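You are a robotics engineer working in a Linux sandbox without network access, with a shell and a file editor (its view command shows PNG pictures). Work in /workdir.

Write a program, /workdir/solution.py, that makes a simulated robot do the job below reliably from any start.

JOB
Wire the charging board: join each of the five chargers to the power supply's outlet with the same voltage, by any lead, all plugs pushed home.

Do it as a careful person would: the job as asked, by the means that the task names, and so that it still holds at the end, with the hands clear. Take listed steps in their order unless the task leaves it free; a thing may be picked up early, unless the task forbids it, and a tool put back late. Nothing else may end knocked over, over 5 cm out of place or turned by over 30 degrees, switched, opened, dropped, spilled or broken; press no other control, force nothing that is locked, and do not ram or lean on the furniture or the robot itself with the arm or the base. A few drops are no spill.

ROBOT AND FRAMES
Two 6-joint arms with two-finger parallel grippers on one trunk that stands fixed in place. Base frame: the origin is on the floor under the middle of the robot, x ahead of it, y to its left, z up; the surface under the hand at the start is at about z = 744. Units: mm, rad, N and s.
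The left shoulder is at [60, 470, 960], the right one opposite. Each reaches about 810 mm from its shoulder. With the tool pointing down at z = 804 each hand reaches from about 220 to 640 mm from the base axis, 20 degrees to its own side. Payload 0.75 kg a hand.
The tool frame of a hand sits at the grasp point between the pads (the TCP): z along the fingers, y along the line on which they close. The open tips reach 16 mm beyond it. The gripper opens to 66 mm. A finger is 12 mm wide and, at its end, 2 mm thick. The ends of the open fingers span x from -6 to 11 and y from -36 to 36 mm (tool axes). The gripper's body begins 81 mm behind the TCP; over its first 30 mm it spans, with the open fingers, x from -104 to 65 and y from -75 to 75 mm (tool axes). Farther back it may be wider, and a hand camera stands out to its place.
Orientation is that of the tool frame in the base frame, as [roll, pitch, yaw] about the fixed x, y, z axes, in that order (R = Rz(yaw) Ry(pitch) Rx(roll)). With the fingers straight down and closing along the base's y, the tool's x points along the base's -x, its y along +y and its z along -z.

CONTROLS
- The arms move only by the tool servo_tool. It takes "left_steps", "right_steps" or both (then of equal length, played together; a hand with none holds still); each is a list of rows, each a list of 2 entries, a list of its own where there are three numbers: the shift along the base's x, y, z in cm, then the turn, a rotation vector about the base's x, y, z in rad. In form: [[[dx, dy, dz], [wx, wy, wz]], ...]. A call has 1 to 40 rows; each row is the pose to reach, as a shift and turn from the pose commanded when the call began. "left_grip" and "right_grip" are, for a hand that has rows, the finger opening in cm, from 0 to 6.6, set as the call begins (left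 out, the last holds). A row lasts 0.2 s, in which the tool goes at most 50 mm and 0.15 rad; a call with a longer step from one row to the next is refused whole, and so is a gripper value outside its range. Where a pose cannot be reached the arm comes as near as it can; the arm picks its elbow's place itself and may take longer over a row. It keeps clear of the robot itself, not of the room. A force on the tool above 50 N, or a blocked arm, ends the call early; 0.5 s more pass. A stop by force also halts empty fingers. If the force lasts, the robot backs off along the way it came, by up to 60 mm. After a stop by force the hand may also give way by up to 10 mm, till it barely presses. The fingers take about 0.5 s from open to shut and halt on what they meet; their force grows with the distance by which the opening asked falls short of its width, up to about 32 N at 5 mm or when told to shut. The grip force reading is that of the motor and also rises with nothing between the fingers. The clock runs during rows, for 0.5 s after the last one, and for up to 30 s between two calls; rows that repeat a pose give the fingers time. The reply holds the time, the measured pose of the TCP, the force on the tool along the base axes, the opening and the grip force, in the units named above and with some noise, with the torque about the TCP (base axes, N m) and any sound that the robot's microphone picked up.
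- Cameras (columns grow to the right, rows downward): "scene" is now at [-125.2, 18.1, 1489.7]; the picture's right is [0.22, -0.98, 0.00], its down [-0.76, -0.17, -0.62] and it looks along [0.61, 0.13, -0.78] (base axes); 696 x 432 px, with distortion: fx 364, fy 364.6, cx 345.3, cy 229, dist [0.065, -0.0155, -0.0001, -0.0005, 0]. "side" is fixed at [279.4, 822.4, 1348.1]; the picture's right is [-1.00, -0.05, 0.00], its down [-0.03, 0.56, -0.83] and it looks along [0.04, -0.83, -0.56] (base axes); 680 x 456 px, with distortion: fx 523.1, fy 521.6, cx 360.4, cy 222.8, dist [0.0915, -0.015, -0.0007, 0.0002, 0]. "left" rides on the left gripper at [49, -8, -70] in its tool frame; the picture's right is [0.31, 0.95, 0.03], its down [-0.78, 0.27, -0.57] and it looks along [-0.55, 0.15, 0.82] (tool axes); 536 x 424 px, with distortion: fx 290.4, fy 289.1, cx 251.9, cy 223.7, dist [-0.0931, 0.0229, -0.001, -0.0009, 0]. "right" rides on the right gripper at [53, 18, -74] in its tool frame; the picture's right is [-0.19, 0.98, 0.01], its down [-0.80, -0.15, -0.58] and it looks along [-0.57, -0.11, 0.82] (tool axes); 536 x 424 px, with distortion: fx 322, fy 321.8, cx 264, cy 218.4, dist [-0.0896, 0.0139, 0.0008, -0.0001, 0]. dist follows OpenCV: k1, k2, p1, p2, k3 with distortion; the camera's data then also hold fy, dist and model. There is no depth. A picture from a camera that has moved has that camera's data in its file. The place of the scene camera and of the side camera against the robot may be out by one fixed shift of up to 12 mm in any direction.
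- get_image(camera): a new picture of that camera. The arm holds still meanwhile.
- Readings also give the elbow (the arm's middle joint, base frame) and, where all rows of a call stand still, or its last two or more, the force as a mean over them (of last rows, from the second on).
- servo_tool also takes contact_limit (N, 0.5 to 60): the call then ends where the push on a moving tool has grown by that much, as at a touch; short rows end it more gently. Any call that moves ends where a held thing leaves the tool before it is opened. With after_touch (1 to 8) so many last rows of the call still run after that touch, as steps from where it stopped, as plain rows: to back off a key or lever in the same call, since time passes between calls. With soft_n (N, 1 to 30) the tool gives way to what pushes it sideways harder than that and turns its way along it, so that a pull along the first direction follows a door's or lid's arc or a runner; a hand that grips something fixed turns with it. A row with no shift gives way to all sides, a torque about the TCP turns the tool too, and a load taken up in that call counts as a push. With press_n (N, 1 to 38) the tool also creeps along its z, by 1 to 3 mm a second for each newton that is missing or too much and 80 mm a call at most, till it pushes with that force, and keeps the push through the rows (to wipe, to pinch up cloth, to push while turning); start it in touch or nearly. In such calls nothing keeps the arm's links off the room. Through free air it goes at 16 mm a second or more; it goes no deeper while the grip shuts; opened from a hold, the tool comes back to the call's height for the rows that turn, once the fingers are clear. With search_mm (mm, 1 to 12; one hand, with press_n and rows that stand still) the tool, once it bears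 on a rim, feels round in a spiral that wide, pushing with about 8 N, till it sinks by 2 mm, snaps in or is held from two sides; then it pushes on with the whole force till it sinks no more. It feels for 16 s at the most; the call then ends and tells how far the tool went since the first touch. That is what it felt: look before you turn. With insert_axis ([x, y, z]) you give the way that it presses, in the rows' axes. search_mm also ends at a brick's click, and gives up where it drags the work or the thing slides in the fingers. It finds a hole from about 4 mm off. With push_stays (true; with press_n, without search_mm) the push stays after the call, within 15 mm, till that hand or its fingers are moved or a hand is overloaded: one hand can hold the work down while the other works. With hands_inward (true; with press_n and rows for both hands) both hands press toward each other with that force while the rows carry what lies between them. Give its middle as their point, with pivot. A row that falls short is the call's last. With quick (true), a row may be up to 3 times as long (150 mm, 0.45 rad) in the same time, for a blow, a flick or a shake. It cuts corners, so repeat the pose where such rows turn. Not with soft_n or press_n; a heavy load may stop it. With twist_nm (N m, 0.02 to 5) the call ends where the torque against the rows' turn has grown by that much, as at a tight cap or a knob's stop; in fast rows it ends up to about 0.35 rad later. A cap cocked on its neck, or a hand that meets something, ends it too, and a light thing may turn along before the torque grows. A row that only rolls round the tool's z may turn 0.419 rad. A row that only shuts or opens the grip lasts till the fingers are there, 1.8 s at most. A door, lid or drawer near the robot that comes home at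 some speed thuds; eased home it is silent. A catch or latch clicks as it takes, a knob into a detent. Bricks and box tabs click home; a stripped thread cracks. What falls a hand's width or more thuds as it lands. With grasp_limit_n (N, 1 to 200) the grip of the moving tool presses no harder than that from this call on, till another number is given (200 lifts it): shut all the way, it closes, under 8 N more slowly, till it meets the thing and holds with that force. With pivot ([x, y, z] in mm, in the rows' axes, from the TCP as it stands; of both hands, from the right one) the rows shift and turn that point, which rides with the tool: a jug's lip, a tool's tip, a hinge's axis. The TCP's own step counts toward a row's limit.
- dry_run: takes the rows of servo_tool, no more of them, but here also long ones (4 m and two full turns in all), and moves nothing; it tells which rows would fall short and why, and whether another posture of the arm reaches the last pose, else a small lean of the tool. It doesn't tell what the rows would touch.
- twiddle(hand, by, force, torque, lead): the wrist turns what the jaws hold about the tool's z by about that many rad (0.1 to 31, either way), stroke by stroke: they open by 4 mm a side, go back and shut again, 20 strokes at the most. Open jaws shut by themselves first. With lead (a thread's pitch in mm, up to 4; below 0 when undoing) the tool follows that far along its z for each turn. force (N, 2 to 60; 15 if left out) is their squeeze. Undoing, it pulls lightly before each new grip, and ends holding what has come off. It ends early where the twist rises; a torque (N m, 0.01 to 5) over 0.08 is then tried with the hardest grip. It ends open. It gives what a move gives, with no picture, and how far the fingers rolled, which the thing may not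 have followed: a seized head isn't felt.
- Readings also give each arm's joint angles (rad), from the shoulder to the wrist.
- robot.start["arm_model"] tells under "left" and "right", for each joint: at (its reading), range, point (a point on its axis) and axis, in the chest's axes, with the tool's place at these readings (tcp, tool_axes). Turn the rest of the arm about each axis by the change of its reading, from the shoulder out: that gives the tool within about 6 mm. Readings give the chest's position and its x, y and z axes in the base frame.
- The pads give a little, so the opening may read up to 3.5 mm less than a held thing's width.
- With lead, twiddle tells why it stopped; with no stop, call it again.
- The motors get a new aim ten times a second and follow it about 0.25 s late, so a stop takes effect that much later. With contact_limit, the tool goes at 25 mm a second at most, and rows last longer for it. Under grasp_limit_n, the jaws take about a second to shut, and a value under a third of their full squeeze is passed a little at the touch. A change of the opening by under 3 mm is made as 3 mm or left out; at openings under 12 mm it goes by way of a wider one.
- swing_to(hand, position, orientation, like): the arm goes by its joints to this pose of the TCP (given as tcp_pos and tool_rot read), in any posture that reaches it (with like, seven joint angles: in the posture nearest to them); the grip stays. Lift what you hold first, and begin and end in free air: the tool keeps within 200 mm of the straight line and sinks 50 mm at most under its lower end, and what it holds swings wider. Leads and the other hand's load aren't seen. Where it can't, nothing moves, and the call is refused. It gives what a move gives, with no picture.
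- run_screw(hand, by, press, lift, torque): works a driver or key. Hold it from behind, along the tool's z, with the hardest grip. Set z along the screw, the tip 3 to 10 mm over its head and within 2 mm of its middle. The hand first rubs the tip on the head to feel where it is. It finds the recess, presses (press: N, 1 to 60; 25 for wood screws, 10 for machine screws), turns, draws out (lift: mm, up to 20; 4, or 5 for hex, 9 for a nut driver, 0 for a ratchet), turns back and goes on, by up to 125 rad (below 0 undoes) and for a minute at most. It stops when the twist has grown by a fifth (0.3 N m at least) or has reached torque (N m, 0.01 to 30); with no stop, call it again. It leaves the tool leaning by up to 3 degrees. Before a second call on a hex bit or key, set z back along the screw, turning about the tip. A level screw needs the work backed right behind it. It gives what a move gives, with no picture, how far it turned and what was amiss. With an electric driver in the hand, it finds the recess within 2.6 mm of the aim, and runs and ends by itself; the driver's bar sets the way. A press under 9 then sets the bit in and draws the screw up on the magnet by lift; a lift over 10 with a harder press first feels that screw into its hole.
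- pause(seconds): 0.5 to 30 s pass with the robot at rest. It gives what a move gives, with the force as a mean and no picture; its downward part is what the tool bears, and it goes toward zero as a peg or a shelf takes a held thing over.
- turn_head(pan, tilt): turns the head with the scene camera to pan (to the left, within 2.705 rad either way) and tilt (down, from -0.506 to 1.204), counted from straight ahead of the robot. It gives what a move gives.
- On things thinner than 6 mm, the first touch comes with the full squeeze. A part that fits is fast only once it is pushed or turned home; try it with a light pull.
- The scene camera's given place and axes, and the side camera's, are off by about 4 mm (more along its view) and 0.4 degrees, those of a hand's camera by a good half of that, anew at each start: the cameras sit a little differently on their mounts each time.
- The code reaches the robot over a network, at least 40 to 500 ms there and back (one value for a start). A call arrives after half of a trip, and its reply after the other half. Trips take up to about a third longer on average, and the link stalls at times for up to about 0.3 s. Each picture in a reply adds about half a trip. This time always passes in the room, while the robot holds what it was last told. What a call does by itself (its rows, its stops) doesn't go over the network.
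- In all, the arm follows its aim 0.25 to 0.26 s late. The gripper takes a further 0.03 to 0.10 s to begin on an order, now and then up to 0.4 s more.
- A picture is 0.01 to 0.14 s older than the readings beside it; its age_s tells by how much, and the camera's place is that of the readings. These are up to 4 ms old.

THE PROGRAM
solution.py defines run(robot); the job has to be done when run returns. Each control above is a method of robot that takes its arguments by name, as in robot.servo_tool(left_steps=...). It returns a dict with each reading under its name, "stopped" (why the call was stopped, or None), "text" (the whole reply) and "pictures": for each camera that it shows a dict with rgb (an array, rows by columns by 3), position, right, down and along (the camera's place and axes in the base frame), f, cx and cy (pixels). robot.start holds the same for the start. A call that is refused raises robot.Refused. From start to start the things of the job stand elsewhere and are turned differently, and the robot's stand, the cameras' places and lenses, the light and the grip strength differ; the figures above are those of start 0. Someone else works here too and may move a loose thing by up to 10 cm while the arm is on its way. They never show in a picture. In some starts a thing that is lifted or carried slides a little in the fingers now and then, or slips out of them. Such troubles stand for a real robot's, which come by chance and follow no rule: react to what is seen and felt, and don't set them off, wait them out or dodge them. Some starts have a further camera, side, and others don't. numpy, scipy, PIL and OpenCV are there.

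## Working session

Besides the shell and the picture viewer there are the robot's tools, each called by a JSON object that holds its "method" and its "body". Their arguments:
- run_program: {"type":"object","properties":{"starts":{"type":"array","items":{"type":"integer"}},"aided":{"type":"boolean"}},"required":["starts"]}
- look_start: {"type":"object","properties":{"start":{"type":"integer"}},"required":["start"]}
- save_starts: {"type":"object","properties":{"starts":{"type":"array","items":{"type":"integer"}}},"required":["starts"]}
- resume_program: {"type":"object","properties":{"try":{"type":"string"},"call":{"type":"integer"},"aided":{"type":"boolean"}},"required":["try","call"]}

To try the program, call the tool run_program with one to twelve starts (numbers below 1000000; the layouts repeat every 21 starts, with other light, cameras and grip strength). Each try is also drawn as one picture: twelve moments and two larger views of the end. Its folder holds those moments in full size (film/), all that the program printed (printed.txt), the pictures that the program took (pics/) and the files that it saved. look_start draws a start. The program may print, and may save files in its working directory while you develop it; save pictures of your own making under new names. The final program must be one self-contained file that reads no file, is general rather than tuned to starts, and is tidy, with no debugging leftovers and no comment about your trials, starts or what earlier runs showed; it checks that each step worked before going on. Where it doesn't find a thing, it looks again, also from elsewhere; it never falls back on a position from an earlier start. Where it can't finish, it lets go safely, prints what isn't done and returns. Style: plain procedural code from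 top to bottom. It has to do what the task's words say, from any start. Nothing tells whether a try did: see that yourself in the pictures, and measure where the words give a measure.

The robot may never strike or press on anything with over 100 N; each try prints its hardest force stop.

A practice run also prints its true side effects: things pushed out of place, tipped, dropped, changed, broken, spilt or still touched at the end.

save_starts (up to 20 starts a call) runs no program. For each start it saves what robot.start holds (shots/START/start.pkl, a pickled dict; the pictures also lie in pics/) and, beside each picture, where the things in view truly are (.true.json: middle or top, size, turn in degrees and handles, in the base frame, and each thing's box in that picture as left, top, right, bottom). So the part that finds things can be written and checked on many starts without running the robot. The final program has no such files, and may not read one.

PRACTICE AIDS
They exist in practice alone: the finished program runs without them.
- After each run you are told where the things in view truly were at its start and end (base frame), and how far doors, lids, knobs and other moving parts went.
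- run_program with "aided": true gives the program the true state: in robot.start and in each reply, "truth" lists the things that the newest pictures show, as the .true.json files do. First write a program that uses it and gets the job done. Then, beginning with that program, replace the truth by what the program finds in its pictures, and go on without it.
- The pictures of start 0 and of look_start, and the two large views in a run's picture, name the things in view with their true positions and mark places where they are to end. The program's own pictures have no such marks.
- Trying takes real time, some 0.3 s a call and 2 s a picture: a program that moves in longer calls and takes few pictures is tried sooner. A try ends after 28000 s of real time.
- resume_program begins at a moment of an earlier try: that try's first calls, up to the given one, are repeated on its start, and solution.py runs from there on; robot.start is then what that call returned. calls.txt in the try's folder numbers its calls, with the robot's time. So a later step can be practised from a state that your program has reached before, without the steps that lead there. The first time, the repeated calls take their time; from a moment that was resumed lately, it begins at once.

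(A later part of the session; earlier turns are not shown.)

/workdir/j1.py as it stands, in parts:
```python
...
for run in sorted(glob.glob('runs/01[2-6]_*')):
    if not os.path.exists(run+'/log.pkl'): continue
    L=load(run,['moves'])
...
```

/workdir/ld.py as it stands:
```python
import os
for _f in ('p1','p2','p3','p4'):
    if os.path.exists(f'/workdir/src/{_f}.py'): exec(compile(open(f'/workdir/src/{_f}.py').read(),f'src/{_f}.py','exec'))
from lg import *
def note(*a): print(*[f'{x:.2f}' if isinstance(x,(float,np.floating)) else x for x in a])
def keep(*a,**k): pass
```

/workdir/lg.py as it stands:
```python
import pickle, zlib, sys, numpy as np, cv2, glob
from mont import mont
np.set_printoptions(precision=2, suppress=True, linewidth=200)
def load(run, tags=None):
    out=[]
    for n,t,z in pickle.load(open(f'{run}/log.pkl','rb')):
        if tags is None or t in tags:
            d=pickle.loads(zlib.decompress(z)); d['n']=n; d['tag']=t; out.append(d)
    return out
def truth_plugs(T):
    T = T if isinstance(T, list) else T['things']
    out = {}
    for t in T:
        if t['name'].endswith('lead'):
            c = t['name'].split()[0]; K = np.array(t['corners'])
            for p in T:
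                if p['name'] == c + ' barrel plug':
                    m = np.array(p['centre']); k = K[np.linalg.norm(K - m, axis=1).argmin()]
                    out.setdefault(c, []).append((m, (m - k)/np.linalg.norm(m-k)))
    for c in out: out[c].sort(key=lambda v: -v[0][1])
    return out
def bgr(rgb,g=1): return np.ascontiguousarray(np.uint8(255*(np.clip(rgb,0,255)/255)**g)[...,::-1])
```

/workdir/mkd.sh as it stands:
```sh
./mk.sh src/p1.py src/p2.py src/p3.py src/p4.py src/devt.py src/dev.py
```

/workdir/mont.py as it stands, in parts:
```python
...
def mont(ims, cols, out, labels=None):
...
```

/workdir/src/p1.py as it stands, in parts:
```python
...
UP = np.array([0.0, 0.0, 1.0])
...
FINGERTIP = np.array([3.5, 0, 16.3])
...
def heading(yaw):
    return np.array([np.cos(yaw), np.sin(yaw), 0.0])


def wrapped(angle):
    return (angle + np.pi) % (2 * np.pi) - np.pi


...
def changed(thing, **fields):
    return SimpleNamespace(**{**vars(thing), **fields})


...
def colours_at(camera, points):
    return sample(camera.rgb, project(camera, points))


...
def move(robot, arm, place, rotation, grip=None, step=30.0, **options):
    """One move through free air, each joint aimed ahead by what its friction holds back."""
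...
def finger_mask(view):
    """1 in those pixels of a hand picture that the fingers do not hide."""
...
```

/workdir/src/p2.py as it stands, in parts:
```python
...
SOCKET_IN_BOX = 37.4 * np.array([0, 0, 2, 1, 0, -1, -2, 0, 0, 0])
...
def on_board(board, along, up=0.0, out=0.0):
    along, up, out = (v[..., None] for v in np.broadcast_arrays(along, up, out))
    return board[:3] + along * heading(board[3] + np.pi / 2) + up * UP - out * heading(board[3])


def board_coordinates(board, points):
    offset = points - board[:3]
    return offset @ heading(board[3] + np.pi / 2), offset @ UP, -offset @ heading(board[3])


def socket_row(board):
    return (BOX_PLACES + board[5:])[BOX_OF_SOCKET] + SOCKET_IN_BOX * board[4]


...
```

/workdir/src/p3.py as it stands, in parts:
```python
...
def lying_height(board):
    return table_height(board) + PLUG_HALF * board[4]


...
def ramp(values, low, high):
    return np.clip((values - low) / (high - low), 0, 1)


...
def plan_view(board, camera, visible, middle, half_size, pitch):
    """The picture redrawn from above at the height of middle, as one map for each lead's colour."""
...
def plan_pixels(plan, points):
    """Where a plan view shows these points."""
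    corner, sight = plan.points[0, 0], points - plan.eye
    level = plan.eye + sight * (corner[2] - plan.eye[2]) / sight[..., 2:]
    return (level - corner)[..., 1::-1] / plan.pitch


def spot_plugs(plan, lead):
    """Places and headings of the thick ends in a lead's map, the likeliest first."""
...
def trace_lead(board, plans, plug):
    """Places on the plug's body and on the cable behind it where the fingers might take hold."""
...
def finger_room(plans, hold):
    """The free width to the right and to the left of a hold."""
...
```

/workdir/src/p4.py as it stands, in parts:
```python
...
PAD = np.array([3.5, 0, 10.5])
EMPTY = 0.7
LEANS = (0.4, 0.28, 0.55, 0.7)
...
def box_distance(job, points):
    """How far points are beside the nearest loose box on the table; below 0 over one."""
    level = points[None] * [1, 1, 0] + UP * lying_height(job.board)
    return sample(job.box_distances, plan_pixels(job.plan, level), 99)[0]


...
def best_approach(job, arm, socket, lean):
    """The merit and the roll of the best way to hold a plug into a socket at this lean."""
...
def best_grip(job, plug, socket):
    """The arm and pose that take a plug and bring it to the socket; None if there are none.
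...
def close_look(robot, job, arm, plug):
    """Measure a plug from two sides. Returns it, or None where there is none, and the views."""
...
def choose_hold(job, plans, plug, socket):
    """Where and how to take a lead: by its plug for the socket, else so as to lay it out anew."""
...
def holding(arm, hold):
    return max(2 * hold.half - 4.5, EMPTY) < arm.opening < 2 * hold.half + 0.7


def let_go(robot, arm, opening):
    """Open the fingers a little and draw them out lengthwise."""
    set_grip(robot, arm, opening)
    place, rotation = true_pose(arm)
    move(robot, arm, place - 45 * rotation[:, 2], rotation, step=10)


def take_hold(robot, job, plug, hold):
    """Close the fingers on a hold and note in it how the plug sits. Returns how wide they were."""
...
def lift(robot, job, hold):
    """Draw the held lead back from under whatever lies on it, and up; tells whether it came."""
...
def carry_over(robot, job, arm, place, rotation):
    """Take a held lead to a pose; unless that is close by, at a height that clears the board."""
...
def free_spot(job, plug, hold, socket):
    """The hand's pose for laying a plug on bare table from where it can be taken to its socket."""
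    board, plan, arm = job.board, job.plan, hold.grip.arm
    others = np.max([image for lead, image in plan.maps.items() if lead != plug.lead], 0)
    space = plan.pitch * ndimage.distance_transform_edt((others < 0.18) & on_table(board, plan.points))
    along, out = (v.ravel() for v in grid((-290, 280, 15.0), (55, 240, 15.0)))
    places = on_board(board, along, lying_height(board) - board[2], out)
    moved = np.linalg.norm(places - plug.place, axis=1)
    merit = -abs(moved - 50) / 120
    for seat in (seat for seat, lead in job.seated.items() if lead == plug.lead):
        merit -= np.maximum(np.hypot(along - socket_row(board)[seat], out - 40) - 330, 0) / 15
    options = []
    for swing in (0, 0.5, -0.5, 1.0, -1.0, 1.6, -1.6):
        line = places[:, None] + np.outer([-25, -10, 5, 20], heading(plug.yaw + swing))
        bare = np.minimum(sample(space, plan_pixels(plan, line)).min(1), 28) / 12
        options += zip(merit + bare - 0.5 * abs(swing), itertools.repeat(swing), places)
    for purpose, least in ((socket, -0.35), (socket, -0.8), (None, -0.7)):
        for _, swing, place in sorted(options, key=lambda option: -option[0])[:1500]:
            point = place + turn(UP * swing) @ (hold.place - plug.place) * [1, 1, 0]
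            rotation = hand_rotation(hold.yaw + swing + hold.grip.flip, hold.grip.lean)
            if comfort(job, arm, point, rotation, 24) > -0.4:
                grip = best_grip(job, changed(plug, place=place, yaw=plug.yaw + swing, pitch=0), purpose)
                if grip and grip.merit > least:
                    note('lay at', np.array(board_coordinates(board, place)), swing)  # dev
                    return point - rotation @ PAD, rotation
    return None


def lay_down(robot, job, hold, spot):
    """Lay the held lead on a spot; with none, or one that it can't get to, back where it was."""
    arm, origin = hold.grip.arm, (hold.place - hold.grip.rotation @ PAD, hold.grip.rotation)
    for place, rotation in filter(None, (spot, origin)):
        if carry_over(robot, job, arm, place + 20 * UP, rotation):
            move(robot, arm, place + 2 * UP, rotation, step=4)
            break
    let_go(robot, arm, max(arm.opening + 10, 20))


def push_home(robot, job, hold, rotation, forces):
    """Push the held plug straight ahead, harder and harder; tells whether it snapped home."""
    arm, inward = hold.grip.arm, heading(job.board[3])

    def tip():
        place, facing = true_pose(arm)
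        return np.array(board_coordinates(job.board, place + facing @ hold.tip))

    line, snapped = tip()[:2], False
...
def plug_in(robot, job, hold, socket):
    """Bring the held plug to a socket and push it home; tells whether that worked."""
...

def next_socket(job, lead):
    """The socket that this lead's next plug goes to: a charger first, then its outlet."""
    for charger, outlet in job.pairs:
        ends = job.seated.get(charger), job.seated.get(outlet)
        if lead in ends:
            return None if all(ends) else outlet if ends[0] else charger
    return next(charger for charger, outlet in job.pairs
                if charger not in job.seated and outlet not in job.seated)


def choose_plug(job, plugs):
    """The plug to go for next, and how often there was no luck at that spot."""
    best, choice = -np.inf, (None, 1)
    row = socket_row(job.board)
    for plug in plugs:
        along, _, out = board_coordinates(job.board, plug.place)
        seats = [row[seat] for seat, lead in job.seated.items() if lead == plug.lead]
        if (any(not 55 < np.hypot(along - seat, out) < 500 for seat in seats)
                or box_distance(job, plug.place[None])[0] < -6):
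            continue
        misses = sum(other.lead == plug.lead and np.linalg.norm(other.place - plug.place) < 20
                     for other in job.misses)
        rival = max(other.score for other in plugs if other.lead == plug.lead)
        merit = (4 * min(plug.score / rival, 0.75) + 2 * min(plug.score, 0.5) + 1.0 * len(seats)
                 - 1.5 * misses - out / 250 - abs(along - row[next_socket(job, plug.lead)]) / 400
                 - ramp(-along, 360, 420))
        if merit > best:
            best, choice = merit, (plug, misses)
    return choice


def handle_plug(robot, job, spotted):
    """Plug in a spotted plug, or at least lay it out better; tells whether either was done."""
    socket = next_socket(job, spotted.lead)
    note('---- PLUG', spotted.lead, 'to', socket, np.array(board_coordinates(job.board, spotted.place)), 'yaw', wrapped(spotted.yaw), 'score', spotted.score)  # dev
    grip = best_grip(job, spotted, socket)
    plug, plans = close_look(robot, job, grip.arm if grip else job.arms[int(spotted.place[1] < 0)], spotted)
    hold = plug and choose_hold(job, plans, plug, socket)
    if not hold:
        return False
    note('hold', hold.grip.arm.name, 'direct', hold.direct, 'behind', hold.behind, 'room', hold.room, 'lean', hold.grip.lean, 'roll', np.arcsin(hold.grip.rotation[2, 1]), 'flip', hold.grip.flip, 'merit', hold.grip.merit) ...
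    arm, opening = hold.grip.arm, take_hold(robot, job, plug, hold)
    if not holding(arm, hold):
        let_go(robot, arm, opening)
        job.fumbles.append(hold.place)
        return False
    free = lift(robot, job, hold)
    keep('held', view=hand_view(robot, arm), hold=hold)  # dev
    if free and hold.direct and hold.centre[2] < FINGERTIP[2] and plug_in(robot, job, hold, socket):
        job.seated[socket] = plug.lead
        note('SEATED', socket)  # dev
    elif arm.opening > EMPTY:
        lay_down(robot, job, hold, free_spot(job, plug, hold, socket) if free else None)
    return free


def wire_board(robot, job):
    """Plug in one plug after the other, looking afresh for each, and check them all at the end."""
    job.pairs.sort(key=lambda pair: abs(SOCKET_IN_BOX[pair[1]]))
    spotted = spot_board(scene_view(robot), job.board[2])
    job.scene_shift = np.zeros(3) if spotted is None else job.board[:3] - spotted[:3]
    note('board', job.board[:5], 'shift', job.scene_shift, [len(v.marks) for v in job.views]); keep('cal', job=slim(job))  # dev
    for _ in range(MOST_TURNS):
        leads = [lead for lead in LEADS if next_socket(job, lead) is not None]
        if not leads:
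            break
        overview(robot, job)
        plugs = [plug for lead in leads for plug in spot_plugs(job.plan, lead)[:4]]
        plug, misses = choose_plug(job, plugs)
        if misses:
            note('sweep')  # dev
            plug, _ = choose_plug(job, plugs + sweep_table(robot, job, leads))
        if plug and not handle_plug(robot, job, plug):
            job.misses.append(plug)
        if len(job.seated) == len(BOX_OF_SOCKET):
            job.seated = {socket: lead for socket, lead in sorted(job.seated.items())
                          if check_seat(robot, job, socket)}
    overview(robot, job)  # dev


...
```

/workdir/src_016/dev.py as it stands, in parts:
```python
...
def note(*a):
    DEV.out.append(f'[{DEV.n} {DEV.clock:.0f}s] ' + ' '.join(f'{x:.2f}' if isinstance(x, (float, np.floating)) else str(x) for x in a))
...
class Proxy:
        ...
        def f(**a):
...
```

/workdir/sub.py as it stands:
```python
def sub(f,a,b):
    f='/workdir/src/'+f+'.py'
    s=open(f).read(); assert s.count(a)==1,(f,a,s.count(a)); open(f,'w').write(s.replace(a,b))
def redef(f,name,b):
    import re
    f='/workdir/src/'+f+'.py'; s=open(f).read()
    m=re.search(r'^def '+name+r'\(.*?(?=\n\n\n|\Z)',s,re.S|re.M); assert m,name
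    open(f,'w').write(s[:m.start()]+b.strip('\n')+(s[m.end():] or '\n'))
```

View /workdir/v/m.png

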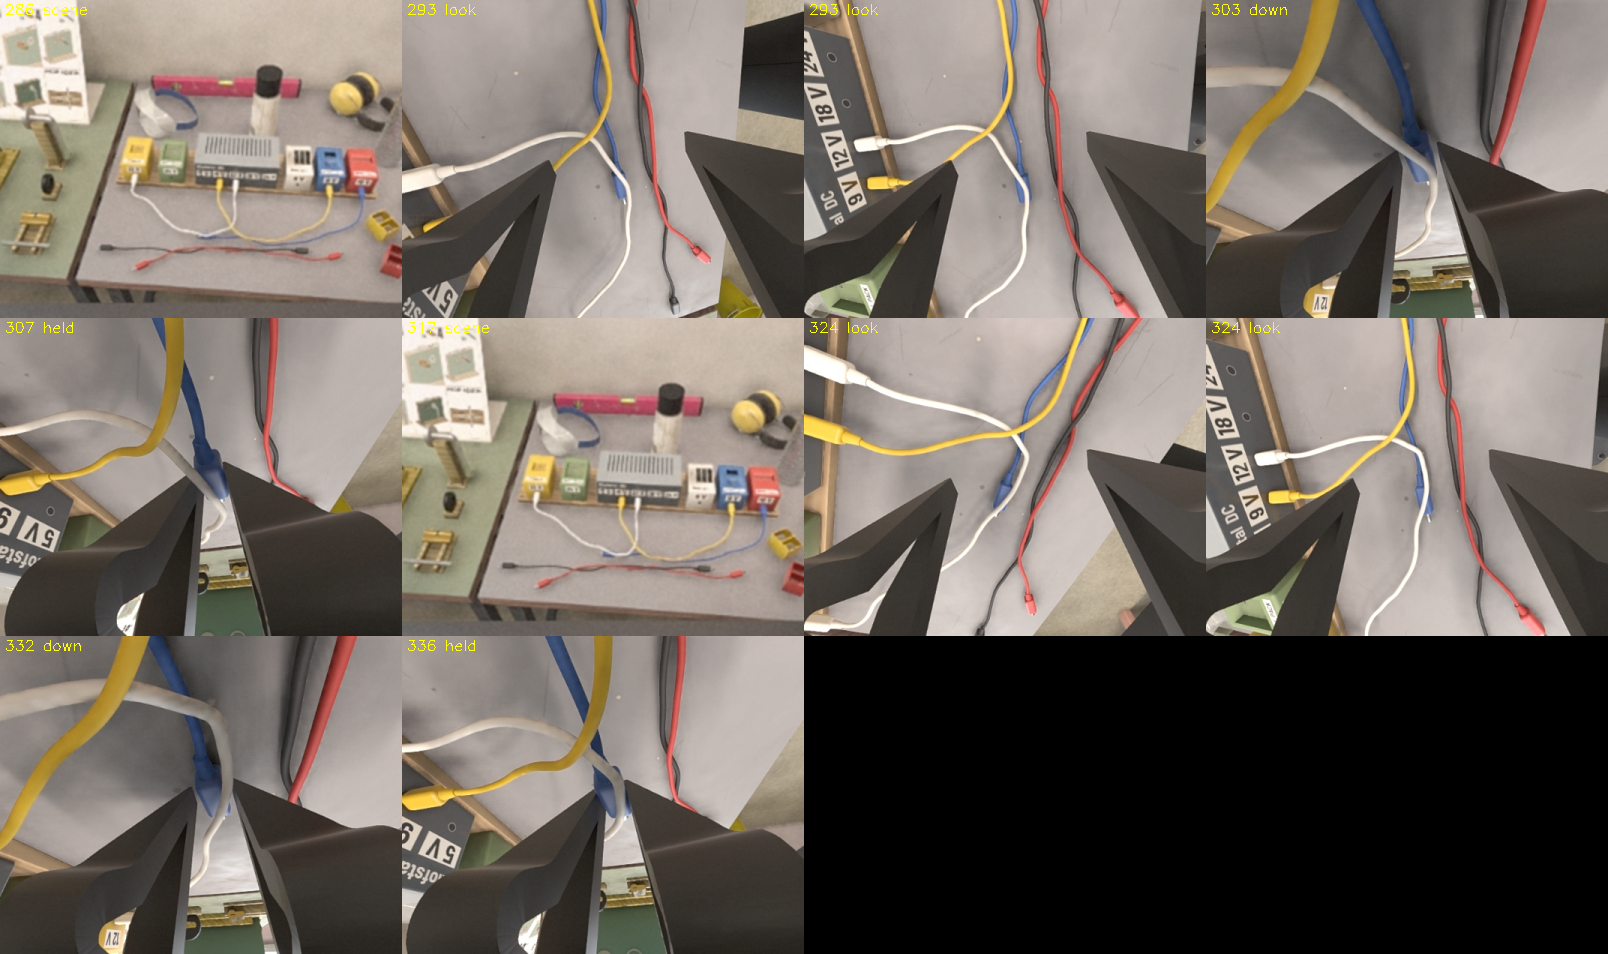

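```bash
cd /workdir && cat > j6.py <<'E'
from ld import *
ims=[];lab=[]
for a in sys.argv[1:]:
  run,ns=a.split(':'); ns=list(map(int,ns.split(',')))
  L=load('runs/'+run,['look'])
  for n in ns:
    d=[d for d in L if d['n']>=n][0]
    b=d['board'];f=d['fit'];plans=[plan_view(b,v,finger_mask(v),d['plug'].place-globals().get('BACK',0)*heading(d['plug'].yaw),(globals().get('HALF',100),)*2,0.5) for v in d['views']]
    H=trace_lead(b,plans,f)
    for h in H: h.room=finger_room(plans,h)
    print(run,d['n'],' '.join(f'{h.behind}:{h.room[0]:g}/{h.room[1]:g}' for h in H))
    for p,v in zip(plans,d['views']):
        im=bgr(colours_at(v,p.points),.8)
        for h in H: cv2.circle(im,tuple(np.int32(plan_pixels(p,h.place[None])[0])),2,(0,255,0) if min(h.room)>3 else (255,0,255),-1)
        ims.append(cv2.resize(im,(260,260),interpolation=cv2.INTER_AREA)); lab.append(f"{run[9:]} {d['n']} {f.lead}")
mont(ims,6,'v/m.png',lab)
E
python3 j6.py 018_start59:286,317,374,179 018_start43:235,268 018_start57:313,461 018_start48:186
```

```text
018_start59 293 1:12/0 3.5:12/0 -1.5:12/0 6:0/0 30:0/12 38:1/12 46:0/12 54:0/0 62:0/0 70:0/0 78:0/0 86:0/0 94:0/0
018_start59 324 1:12/0 3.5:12/0 -1.5:12/0 6:12/0 30:0/0 38:0/0 46:0/0 54:0/0 62:0/0 70:0/0 78:0/0 86:0/0 94:0/0
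018_start59 381 1:12/0 3.5:12/0 -1.5:12/0 6:12/0 30:0/0 38:0/0 46:0/0 54:0/0 62:0/0 70:0/0 78:0/0 86:0/0 94:0/0
018_start59 186 1:12/0 3.5:12/0 -1.5:12/0 6:12/0 30:12/0 38:12/0 46:1.5/0.5 54:1.5/0.5 62:1/0.5 70:0/0 78:0/1.5 86:0/0
018_start43 242 1:12/0 3.5:12/0 -1.5:12/0.5 6:12/0 30:0/0 38:0/0 46:0/12 54:0/0 70:0/0 78:0/0 86:0/0 94:0/0
018_start43 275 1:12/1 3.5:12/0.5 -1.5:12/1 6:12/0.5 30:5.5/1 38:2.5/2 46:0/0 54:0/0 70:0/0 78:0/0 86:0/0
018_start57 322 1:5.5/0 3.5:7/0 -1.5:4.5/0 6:0/0 30:0/0 38:0/12 46:0/12 54:0/0 62:0/0 70:0/0 78:0/0 86:0/0 94:12/0 102:0/0 110:0/0
018_start57 468 1:12/2 3.5:12/2 -1.5:12/2 6:12/1.5 30:12/2 38:0/1 46:0/0 54:0/0 62:0/0 70:0/0 78:0/0 86:1.5/0 94:0/0
018_start48 193 1:1.5/4 3.5:1/4 -1.5:2/3.5 6:0/4.5 30:0/0
```

View /workdir/v/m.png

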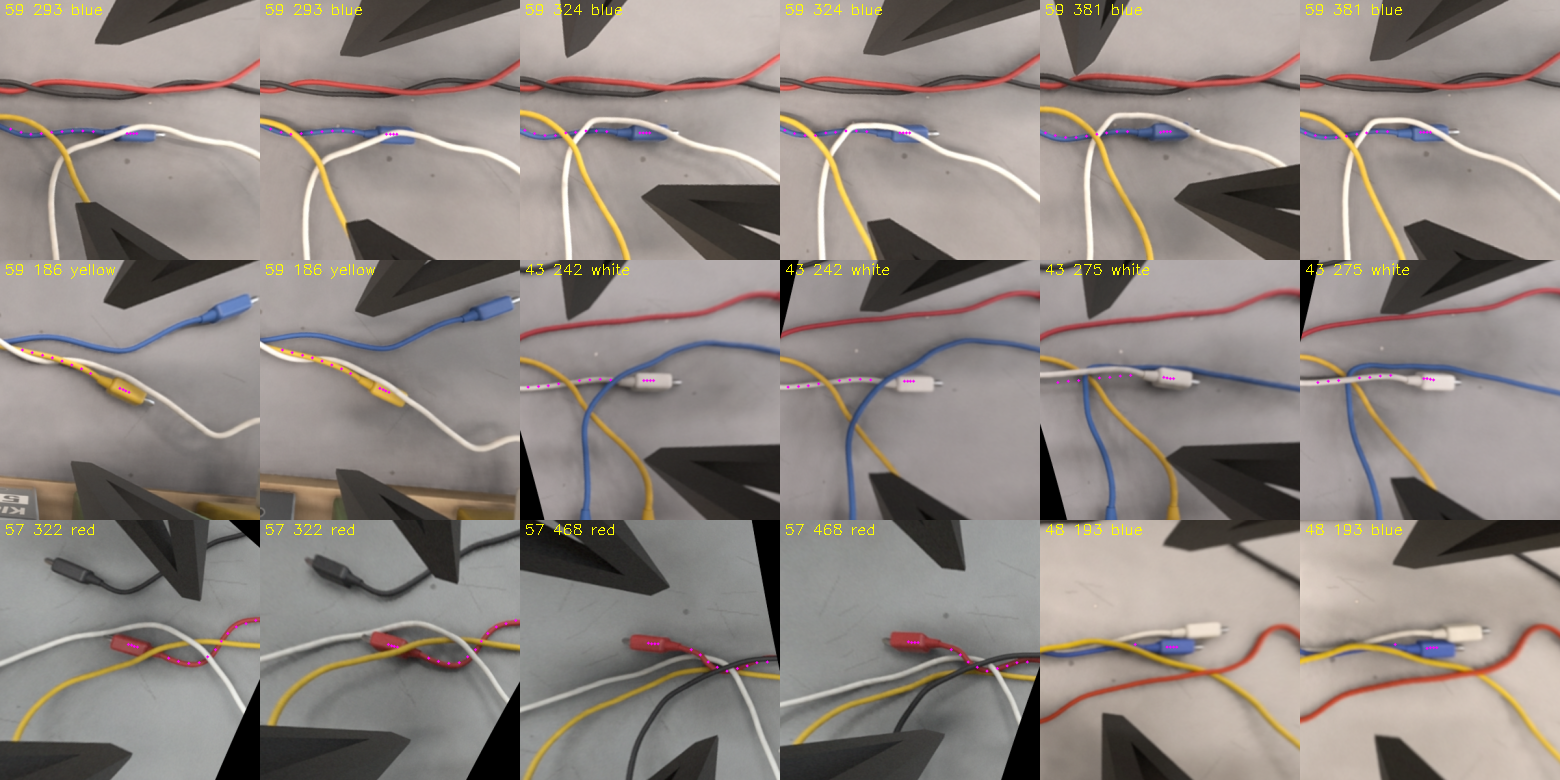

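```bash
cd /workdir && cat > j7.py <<'E'
from ld import *
np.set_printoptions(precision=1)
seen=set()
for run in sorted(glob.glob('runs/01[1-8]_*'))[::-1]:
    k=int(run.split('start')[1])%21
    if k in seen or not os.path.exists(run+'/log.pkl'): continue
    L=load(run,['cal','scene'])
    if len(L)<2: continue
    seen.add(k); job=L[0]['job']; d=L[1]; b=job.board; c=d['view']
    job.plan=plan_view(b,c,np.ones(c.rgb.shape[:2]),on_board(b,-40,lying_height(b)-b[2],140),(210,460),2.0)
    job.box_distances=np.full(job.plan.boxes.shape,99.)
    s=f'{k:2d} y{b[1]:5.0f} '
    for sock in range(2,8):
        s+=f' |{sock}'
        for arm in job.arms:
            m=[max(best_approach(changed(job,seated=S),arm,sock,l)[0]-abs(l-.4) for l in LEANS) for S in (set(),set(range(sock)))]
            s+=' --' if m[0]<-9 else f' {arm.name[0]}{-m[0]:.1f}'+(f'>{-m[1]:.1f}' if m[1]<m[0]-.01 else '')
    ends=[sorted([np.array(board_coordinates(b,p.place))[[0,2]] for p in spot_plugs(job.plan,l)[:2]],key=lambda v:-v[0]) for l in ('yellow','blue','white','red','black')]
    print(s,' '.join(f'{e[0][0]:.0f},{e[0][1]:.0f}/{e[-1][0]:.0f},{e[-1][1]:.0f}' for e in ends))
E
python3 j7.py
```

```text
17 y  -65  |2 l0.1 r0.2 |3 l0.3>0.4 r0.1 |4 l0.5>0.9 r0.0 |5 -- r-0.0 |6 -- r-0.0 |7 -- r-0.0 213,66/-231,47 238,148/-194,137 254,57/-159,79 192,240/-234,179 282,202/-159,174
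16 y  -34  |2 l0.1 r0.4 |3 l0.2>0.3 r0.3 |4 l0.4>0.7 r0.1 |5 l0.7>inf r0.0 |6 -- r-0.0 |7 -- r-0.0 193,51/-219,50 159,57/-267,39 150,183/-281,152 264,177/-154,129 99,202/-338,209
15 y   27  |2 l-0.0 -- |3 l-0.0 r0.5 |4 l0.1 r0.3 |5 l0.2>0.2 r0.1 |6 l0.4>0.7 r0.0 |7 -- r-0.0 96,90/-317,46 209,47/-220,57 193,173/-233,168 268,151/-148,147 209,251/-202,197
11 y  132  |2 l-0.0 -- |3 l-0.0 -- |4 l-0.0 -- |5 l-0.0 -- |6 l0.1 r0.5 |7 l0.4 r0.2 189,30/-200,84 232,92/-203,105 220,143/-184,163 156,233/-243,225 168,266/-274,254
 9 y -136  |2 l0.4 r0.0 |3 l0.7>inf r-0.0 |4 -- r-0.0 |5 -- r-0.0 |6 -- r-0.0 |7 -- r-0.0 97,59/-330,79 242,100/-205,93 175,165/-233,167 293,160/-126,191 134,268/-310,235
 7 y   51  |2 l-0.0 -- |3 l-0.0 r0.7 |4 l0.1 r0.4 |5 l0.2 r0.2 |6 l0.3>0.7 r0.1 |7 -- r-0.0 211,79/-223,65 142,97/-288,141 160,138/-282,186 272,101/-172,136 262,230/-173,222
 6 y -179  |2 l0.7 r-0.0 |3 -- r-0.0 |4 -- r-0.0 |5 -- r-0.0 |6 -- r0.0 |7 -- r0.1 218,47/-216,91 137,125/-293,40 148,154/-260,162 248,153/-145,52 264,177/-422,137
 1 y -113  |2 l0.3 r0.1 |3 l0.5>inf r-0.0 |4 -- r-0.0 |5 -- r-0.0 |6 -- r-0.0 |7 -- r-0.0 107,73/-330,54 241,112/-203,93 90,155/-308,131 173,190/-225,174 193,271/-242,262
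 8 y  -20  |2 l0.1 r0.5 |3 l0.2>0.3 r0.3 |4 l0.4>0.7 r0.2 |5 l0.7>inf r0.1 |6 -- r-0.0 |7 -- r-0.0 194,51/-241,24 280,139/-154,110 152,170/-296,151 216,127/-193,212 131,221/-319,183
 5 y  115  |2 l-0.0 -- |3 l-0.0 -- |4 l-0.0 -- |5 l0.1 r0.7 |6 l0.1>0.2 r0.5 |7 l0.5 r0.1 181,47/-231,90 216,93/-159,152 78,146/-346,22 297,259/-128,183 151,224/-291,245
 2 y   27  |2 l-0.0 -- |3 l0.0 r0.7 |4 l0.1 r0.3 |5 l0.2>0.3 r0.2 |6 l0.4>0.8 r0.1 |7 -- r-0.0 252,48/-136,133 102,21/-319,115 156,169/-292,188 258,193/-187,206 214,261/-209,262
14 y -133  |2 l0.4 r0.0 |3 l0.7>inf r-0.0 |4 -- r-0.0 |5 -- r-0.0 |6 -- r-0.0 |7 -- r0.0 246,60/-181,104 247,241/-169,127 99,43/-413,38 149,208/-286,179 192,242/-228,249
12 y  -85  |2 l0.2 r0.1 |3 l0.4>0.7 r0.1 |4 l0.7>inf r-0.0 |5 -- r-0.0 |6 -- r-0.0 |7 -- r-0.0 175,21/-232,34 130,140/-286,135 105,95/-330,67 234,256/-174,168 149,233/-245,212
10 y  -86  |2 l0.2 r0.2 |3 l0.4>0.8 r0.1 |4 -- r-0.0 |5 -- r-0.0 |6 -- r-0.0 |7 -- r-0.0 156,65/-278,69 255,47/-147,28 -185,132/-448,43 282,202/-153,194 147,224/-279,232
 4 y   90  |2 l-0.0 -- |3 l-0.0 -- |4 l-0.0 r0.7 |5 l0.1 r0.4 |6 l0.1>0.3 r0.2 |7 l0.5 r0.0 184,92/-241,78 273,73/-159,39 137,136/-287,142 233,135/-181,182 193,241/-231,264
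 3 y   30  |2 l-0.0 r0.9 |3 l-0.0 r0.4 |4 l0.1 r0.2 |5 l0.2>0.3 r0.1 |6 l0.4>0.7 r0.0 |7 -- r-0.0 256,94/-174,118 141,125/-289,35 178,161/-263,202 264,224/-177,218 105,251/-289,103
13 y  -35  |2 l0.1 r0.4 |3 l0.2>0.4 r0.2 |4 l0.4>0.7 r0.1 |5 l0.7>inf r0.0 |6 -- r-0.0 |7 -- r-0.0 100,119/-285,141 211,130/-200,70 75,61/-347,51 169,187/-263,240 267,191/-131,180
 0 y   61  |2 l-0.0 -- |3 l-0.0 -- |4 l-0.0 r0.4 |5 l0.1 r0.2 |6 l0.2>0.4 r0.1 |7 l0.7 r-0.0 146,45/-277,106 283,187/-133,106 271,97/-167,84 282,131/-154,126 143,229/-251,197
```

```bash
cd /workdir && cp -r src src_018 && python3 - <<'E'
from sub import *
redef('p4','next_socket','''
def next_socket(job, lead):
    """The socket that this lead's next plug goes to; None if both its plugs are in."""
    own = [pair for pair in job.pairs if lead in map(job.seated.get, pair)]
    bare = [pair for pair in job.pairs if not any(map(job.seated.get, pair))]
    return min((socket for pair in own or bare for socket in pair if socket not in job.seated),
               default=None)
''')
redef('p4','choose_plug','''
def choose_plug(job, plugs):
    """The plug to go for next, and how often there was no luck at that spot.

    The sockets are filled from left to right, each lead beginning with its left end, so that no
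    finished lead comes to hang over plugs that still lie on the table.
    """
    best, choice = -np.inf, (None, 1)
    row = socket_row(job.board)
    for plug in plugs:
        along, _, out = board_coordinates(job.board, plug.place)
        seats = [row[seat] for seat, lead in job.seated.items() if lead == plug.lead]
        if (any(not 55 < np.hypot(along - seat, out) < 500 for seat in seats)
                or box_distance(job, plug.place[None])[0] < -6):
            continue
        misses = sum(other.lead == plug.lead and np.linalg.norm(other.place - plug.place) < 20
                     for other in job.misses)
        rival = max(other.score for other in plugs if other.lead == plug.lead)
        skipped = sum(socket not in job.seated for socket in range(next_socket(job, plug.lead)))
        merit = (4 * min(plug.score / rival, 0.75) + 2 * min(plug.score, 0.5) - 1.5 * misses
                 - 2.5 * skipped ** 0.25 - ramp(-along, 360, 420)
                 + (0 if seats else along / 300 - out / 250))
        if merit > best:
            best, choice = merit, (plug, misses)
    return choice
''')
sub('p4','''    job.pairs.sort(key=lambda pair: abs(SOCKET_IN_BOX[pair[1]]))
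''','')
redef('p4','lay_down','''
def lay_down(robot, job, hold, spot):
    """Lay the held lead on a spot, or else back where it was; tells whether it got to the spot."""
    arm = hold.grip.arm

    def lower(place, rotation):
        above = carry_over(robot, job, arm, place + 20 * UP, rotation)
        if above:
            move(robot, arm, place + 2 * UP, rotation, step=4)
        return above

    moved = spot is not None and lower(*spot)
    if not moved:
        note('BACK')  # dev
        lower(hold.place - hold.grip.rotation @ PAD, hold.grip.rotation)
    let_go(robot, arm, max(arm.opening + 10, 20))
    return moved
''')
redef('p4','handle_plug','''
def handle_plug(robot, job, spotted):
    """Plug in a spotted plug, or at least lay it out better; tells whether either was done."""
    socket = next_socket(job, spotted.lead)
    note('---- PLUG', spotted.lead, 'to', socket, np.int32(board_coordinates(job.board, spotted.place))[::2], 'yaw', wrapped(spotted.yaw), 'score', spotted.score)  # dev
    grip = best_grip(job, spotted, socket)
    arm = grip.arm if grip else job.arms[int(spotted.place[1] < 0)]
    plug, plans = close_look(robot, job, arm, spotted)
    hold = plug and choose_hold(job, plans, plug, socket)
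    if not hold:
        return False
    note('hold', hold.grip.arm.name[0], 'direct' * hold.direct, 'behind', hold.behind, 'room', hold.room, 'roll', np.arcsin(hold.grip.rotation[2, 1]), 'flip' * bool(hold.grip.flip), 'm', hold.grip.merit)  # dev
    arm, opening = hold.grip.arm, take_hold(robot, job, plug, hold)
    if not holding(arm, hold):
        let_go(robot, arm, opening)
    elif not lift(robot, job, hold):
        lay_down(robot, job, hold, None)
    elif hold.direct and hold.centre[2] < FINGERTIP[2] and plug_in(robot, job, hold, socket):
        job.seated[socket] = plug.lead
        note('SEATED', socket)  # dev
        return True
    elif arm.opening > EMPTY and lay_down(robot, job, hold, free_spot(job, plug, hold, socket)):
        return True
    job.fumbles.append(hold.place)
    return False
''')
sub('p4',"note('lay at', np.array(board_coordinates(board, place)), swing)","note('lay at', np.int32(board_coordinates(board, place))[::2], swing)")
E
sed -i "s/re.findall(r'seat .\* \\\\\[\\\\S+ (\\\\S+)\\\\\] \\\\S+\\\\n',txt)/re.findall(r'seat .* \\\\[\\\\S+ (\\\\S+) \\\\S+\\\\] \\\\S+\\\\n',txt)/" ev.py; grep -n "gaps" ev.py | cut -c1-200
python3 - <<'E'
s=open('/workdir/ev.py').read()
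s=s.replace("    blocks=","    txt=re.sub(r\"(, )?'stopped in row . \\(\\w+ hand\\): the arm was blocked[^']*'\",'BLK',txt)\n    blocks=")
open('/workdir/ev.py','w').write(s)
E
python3 ev.py runs/018_start* | grep ==; ./mkd.sh
```

```text
16:    print('steps',txt.count('---- PLUG'),'gaps',[float(g) for g in re.findall(r'seat .* \[\S+ (\S+) \S+\] \S+\n',txt)],'forces',''.join(f' {int(x)}' for x in re.findall(r'push (\d+) [^\n]*\n[^\n]*S
== runs/018_start43 steps 12 gaps [1.5, 1.5, 0.0, 0.5, 1.5, 1.0, 0.5, 0.5, 0.5, 3.0] forces  20 16 20 20 20 28 12 20 16 20
== runs/018_start48 steps 13 gaps [1.0, 1.0, 2.0, 0.5, 1.5, 0.0, 1.0, 1.0, 1.5, 1.0] forces  20 28 24 24 24 24 24 28 32 28
== runs/018_start49 steps 12 gaps [3.0, 1.0, 1.0, 1.0, -1.0, 1.0, 1.5, 0.5, 1.0, 1.0] forces  20 16 20 16 16 16 24 24 16 16
== runs/018_start51 steps 15 gaps [1.0, 1.0, 1.5, 1.0, 0.0, 0.0, 1.0, 1.5, 2.5, 0.5] forces  16 16 24 24 20 20 16 20 16 20
== runs/018_start53 steps 10 gaps [0.5, 0.0, 1.0, 0.5, -1.0, 0.5, 1.0, 1.0, 1.5, 1.0] forces  24 16 24 20 20 20 20 20 20 20
== runs/018_start57 steps 14 gaps [3.0, 0.5, 1.0, -1.5, 0.5, 2.0, 0.0, 1.5, 0.5, 3.0] forces  20 24 24 24 24 28 24 24 24 28
== runs/018_start58 steps 15 gaps [1.5, 0.0, 1.0, 0.0, 0.5, 1.5, 0.0, 0.5, 1.5, 2.5] forces  24 20 36 20 32 20 24 24 20
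== runs/018_start59 steps 16 gaps [2.0, 0.0, 0.5, 0.0, 1.5, 0.5, 0.0, 1.0, 1.5, 0.5] forces  16 16 20 20 16 20 20 20 20 20
```

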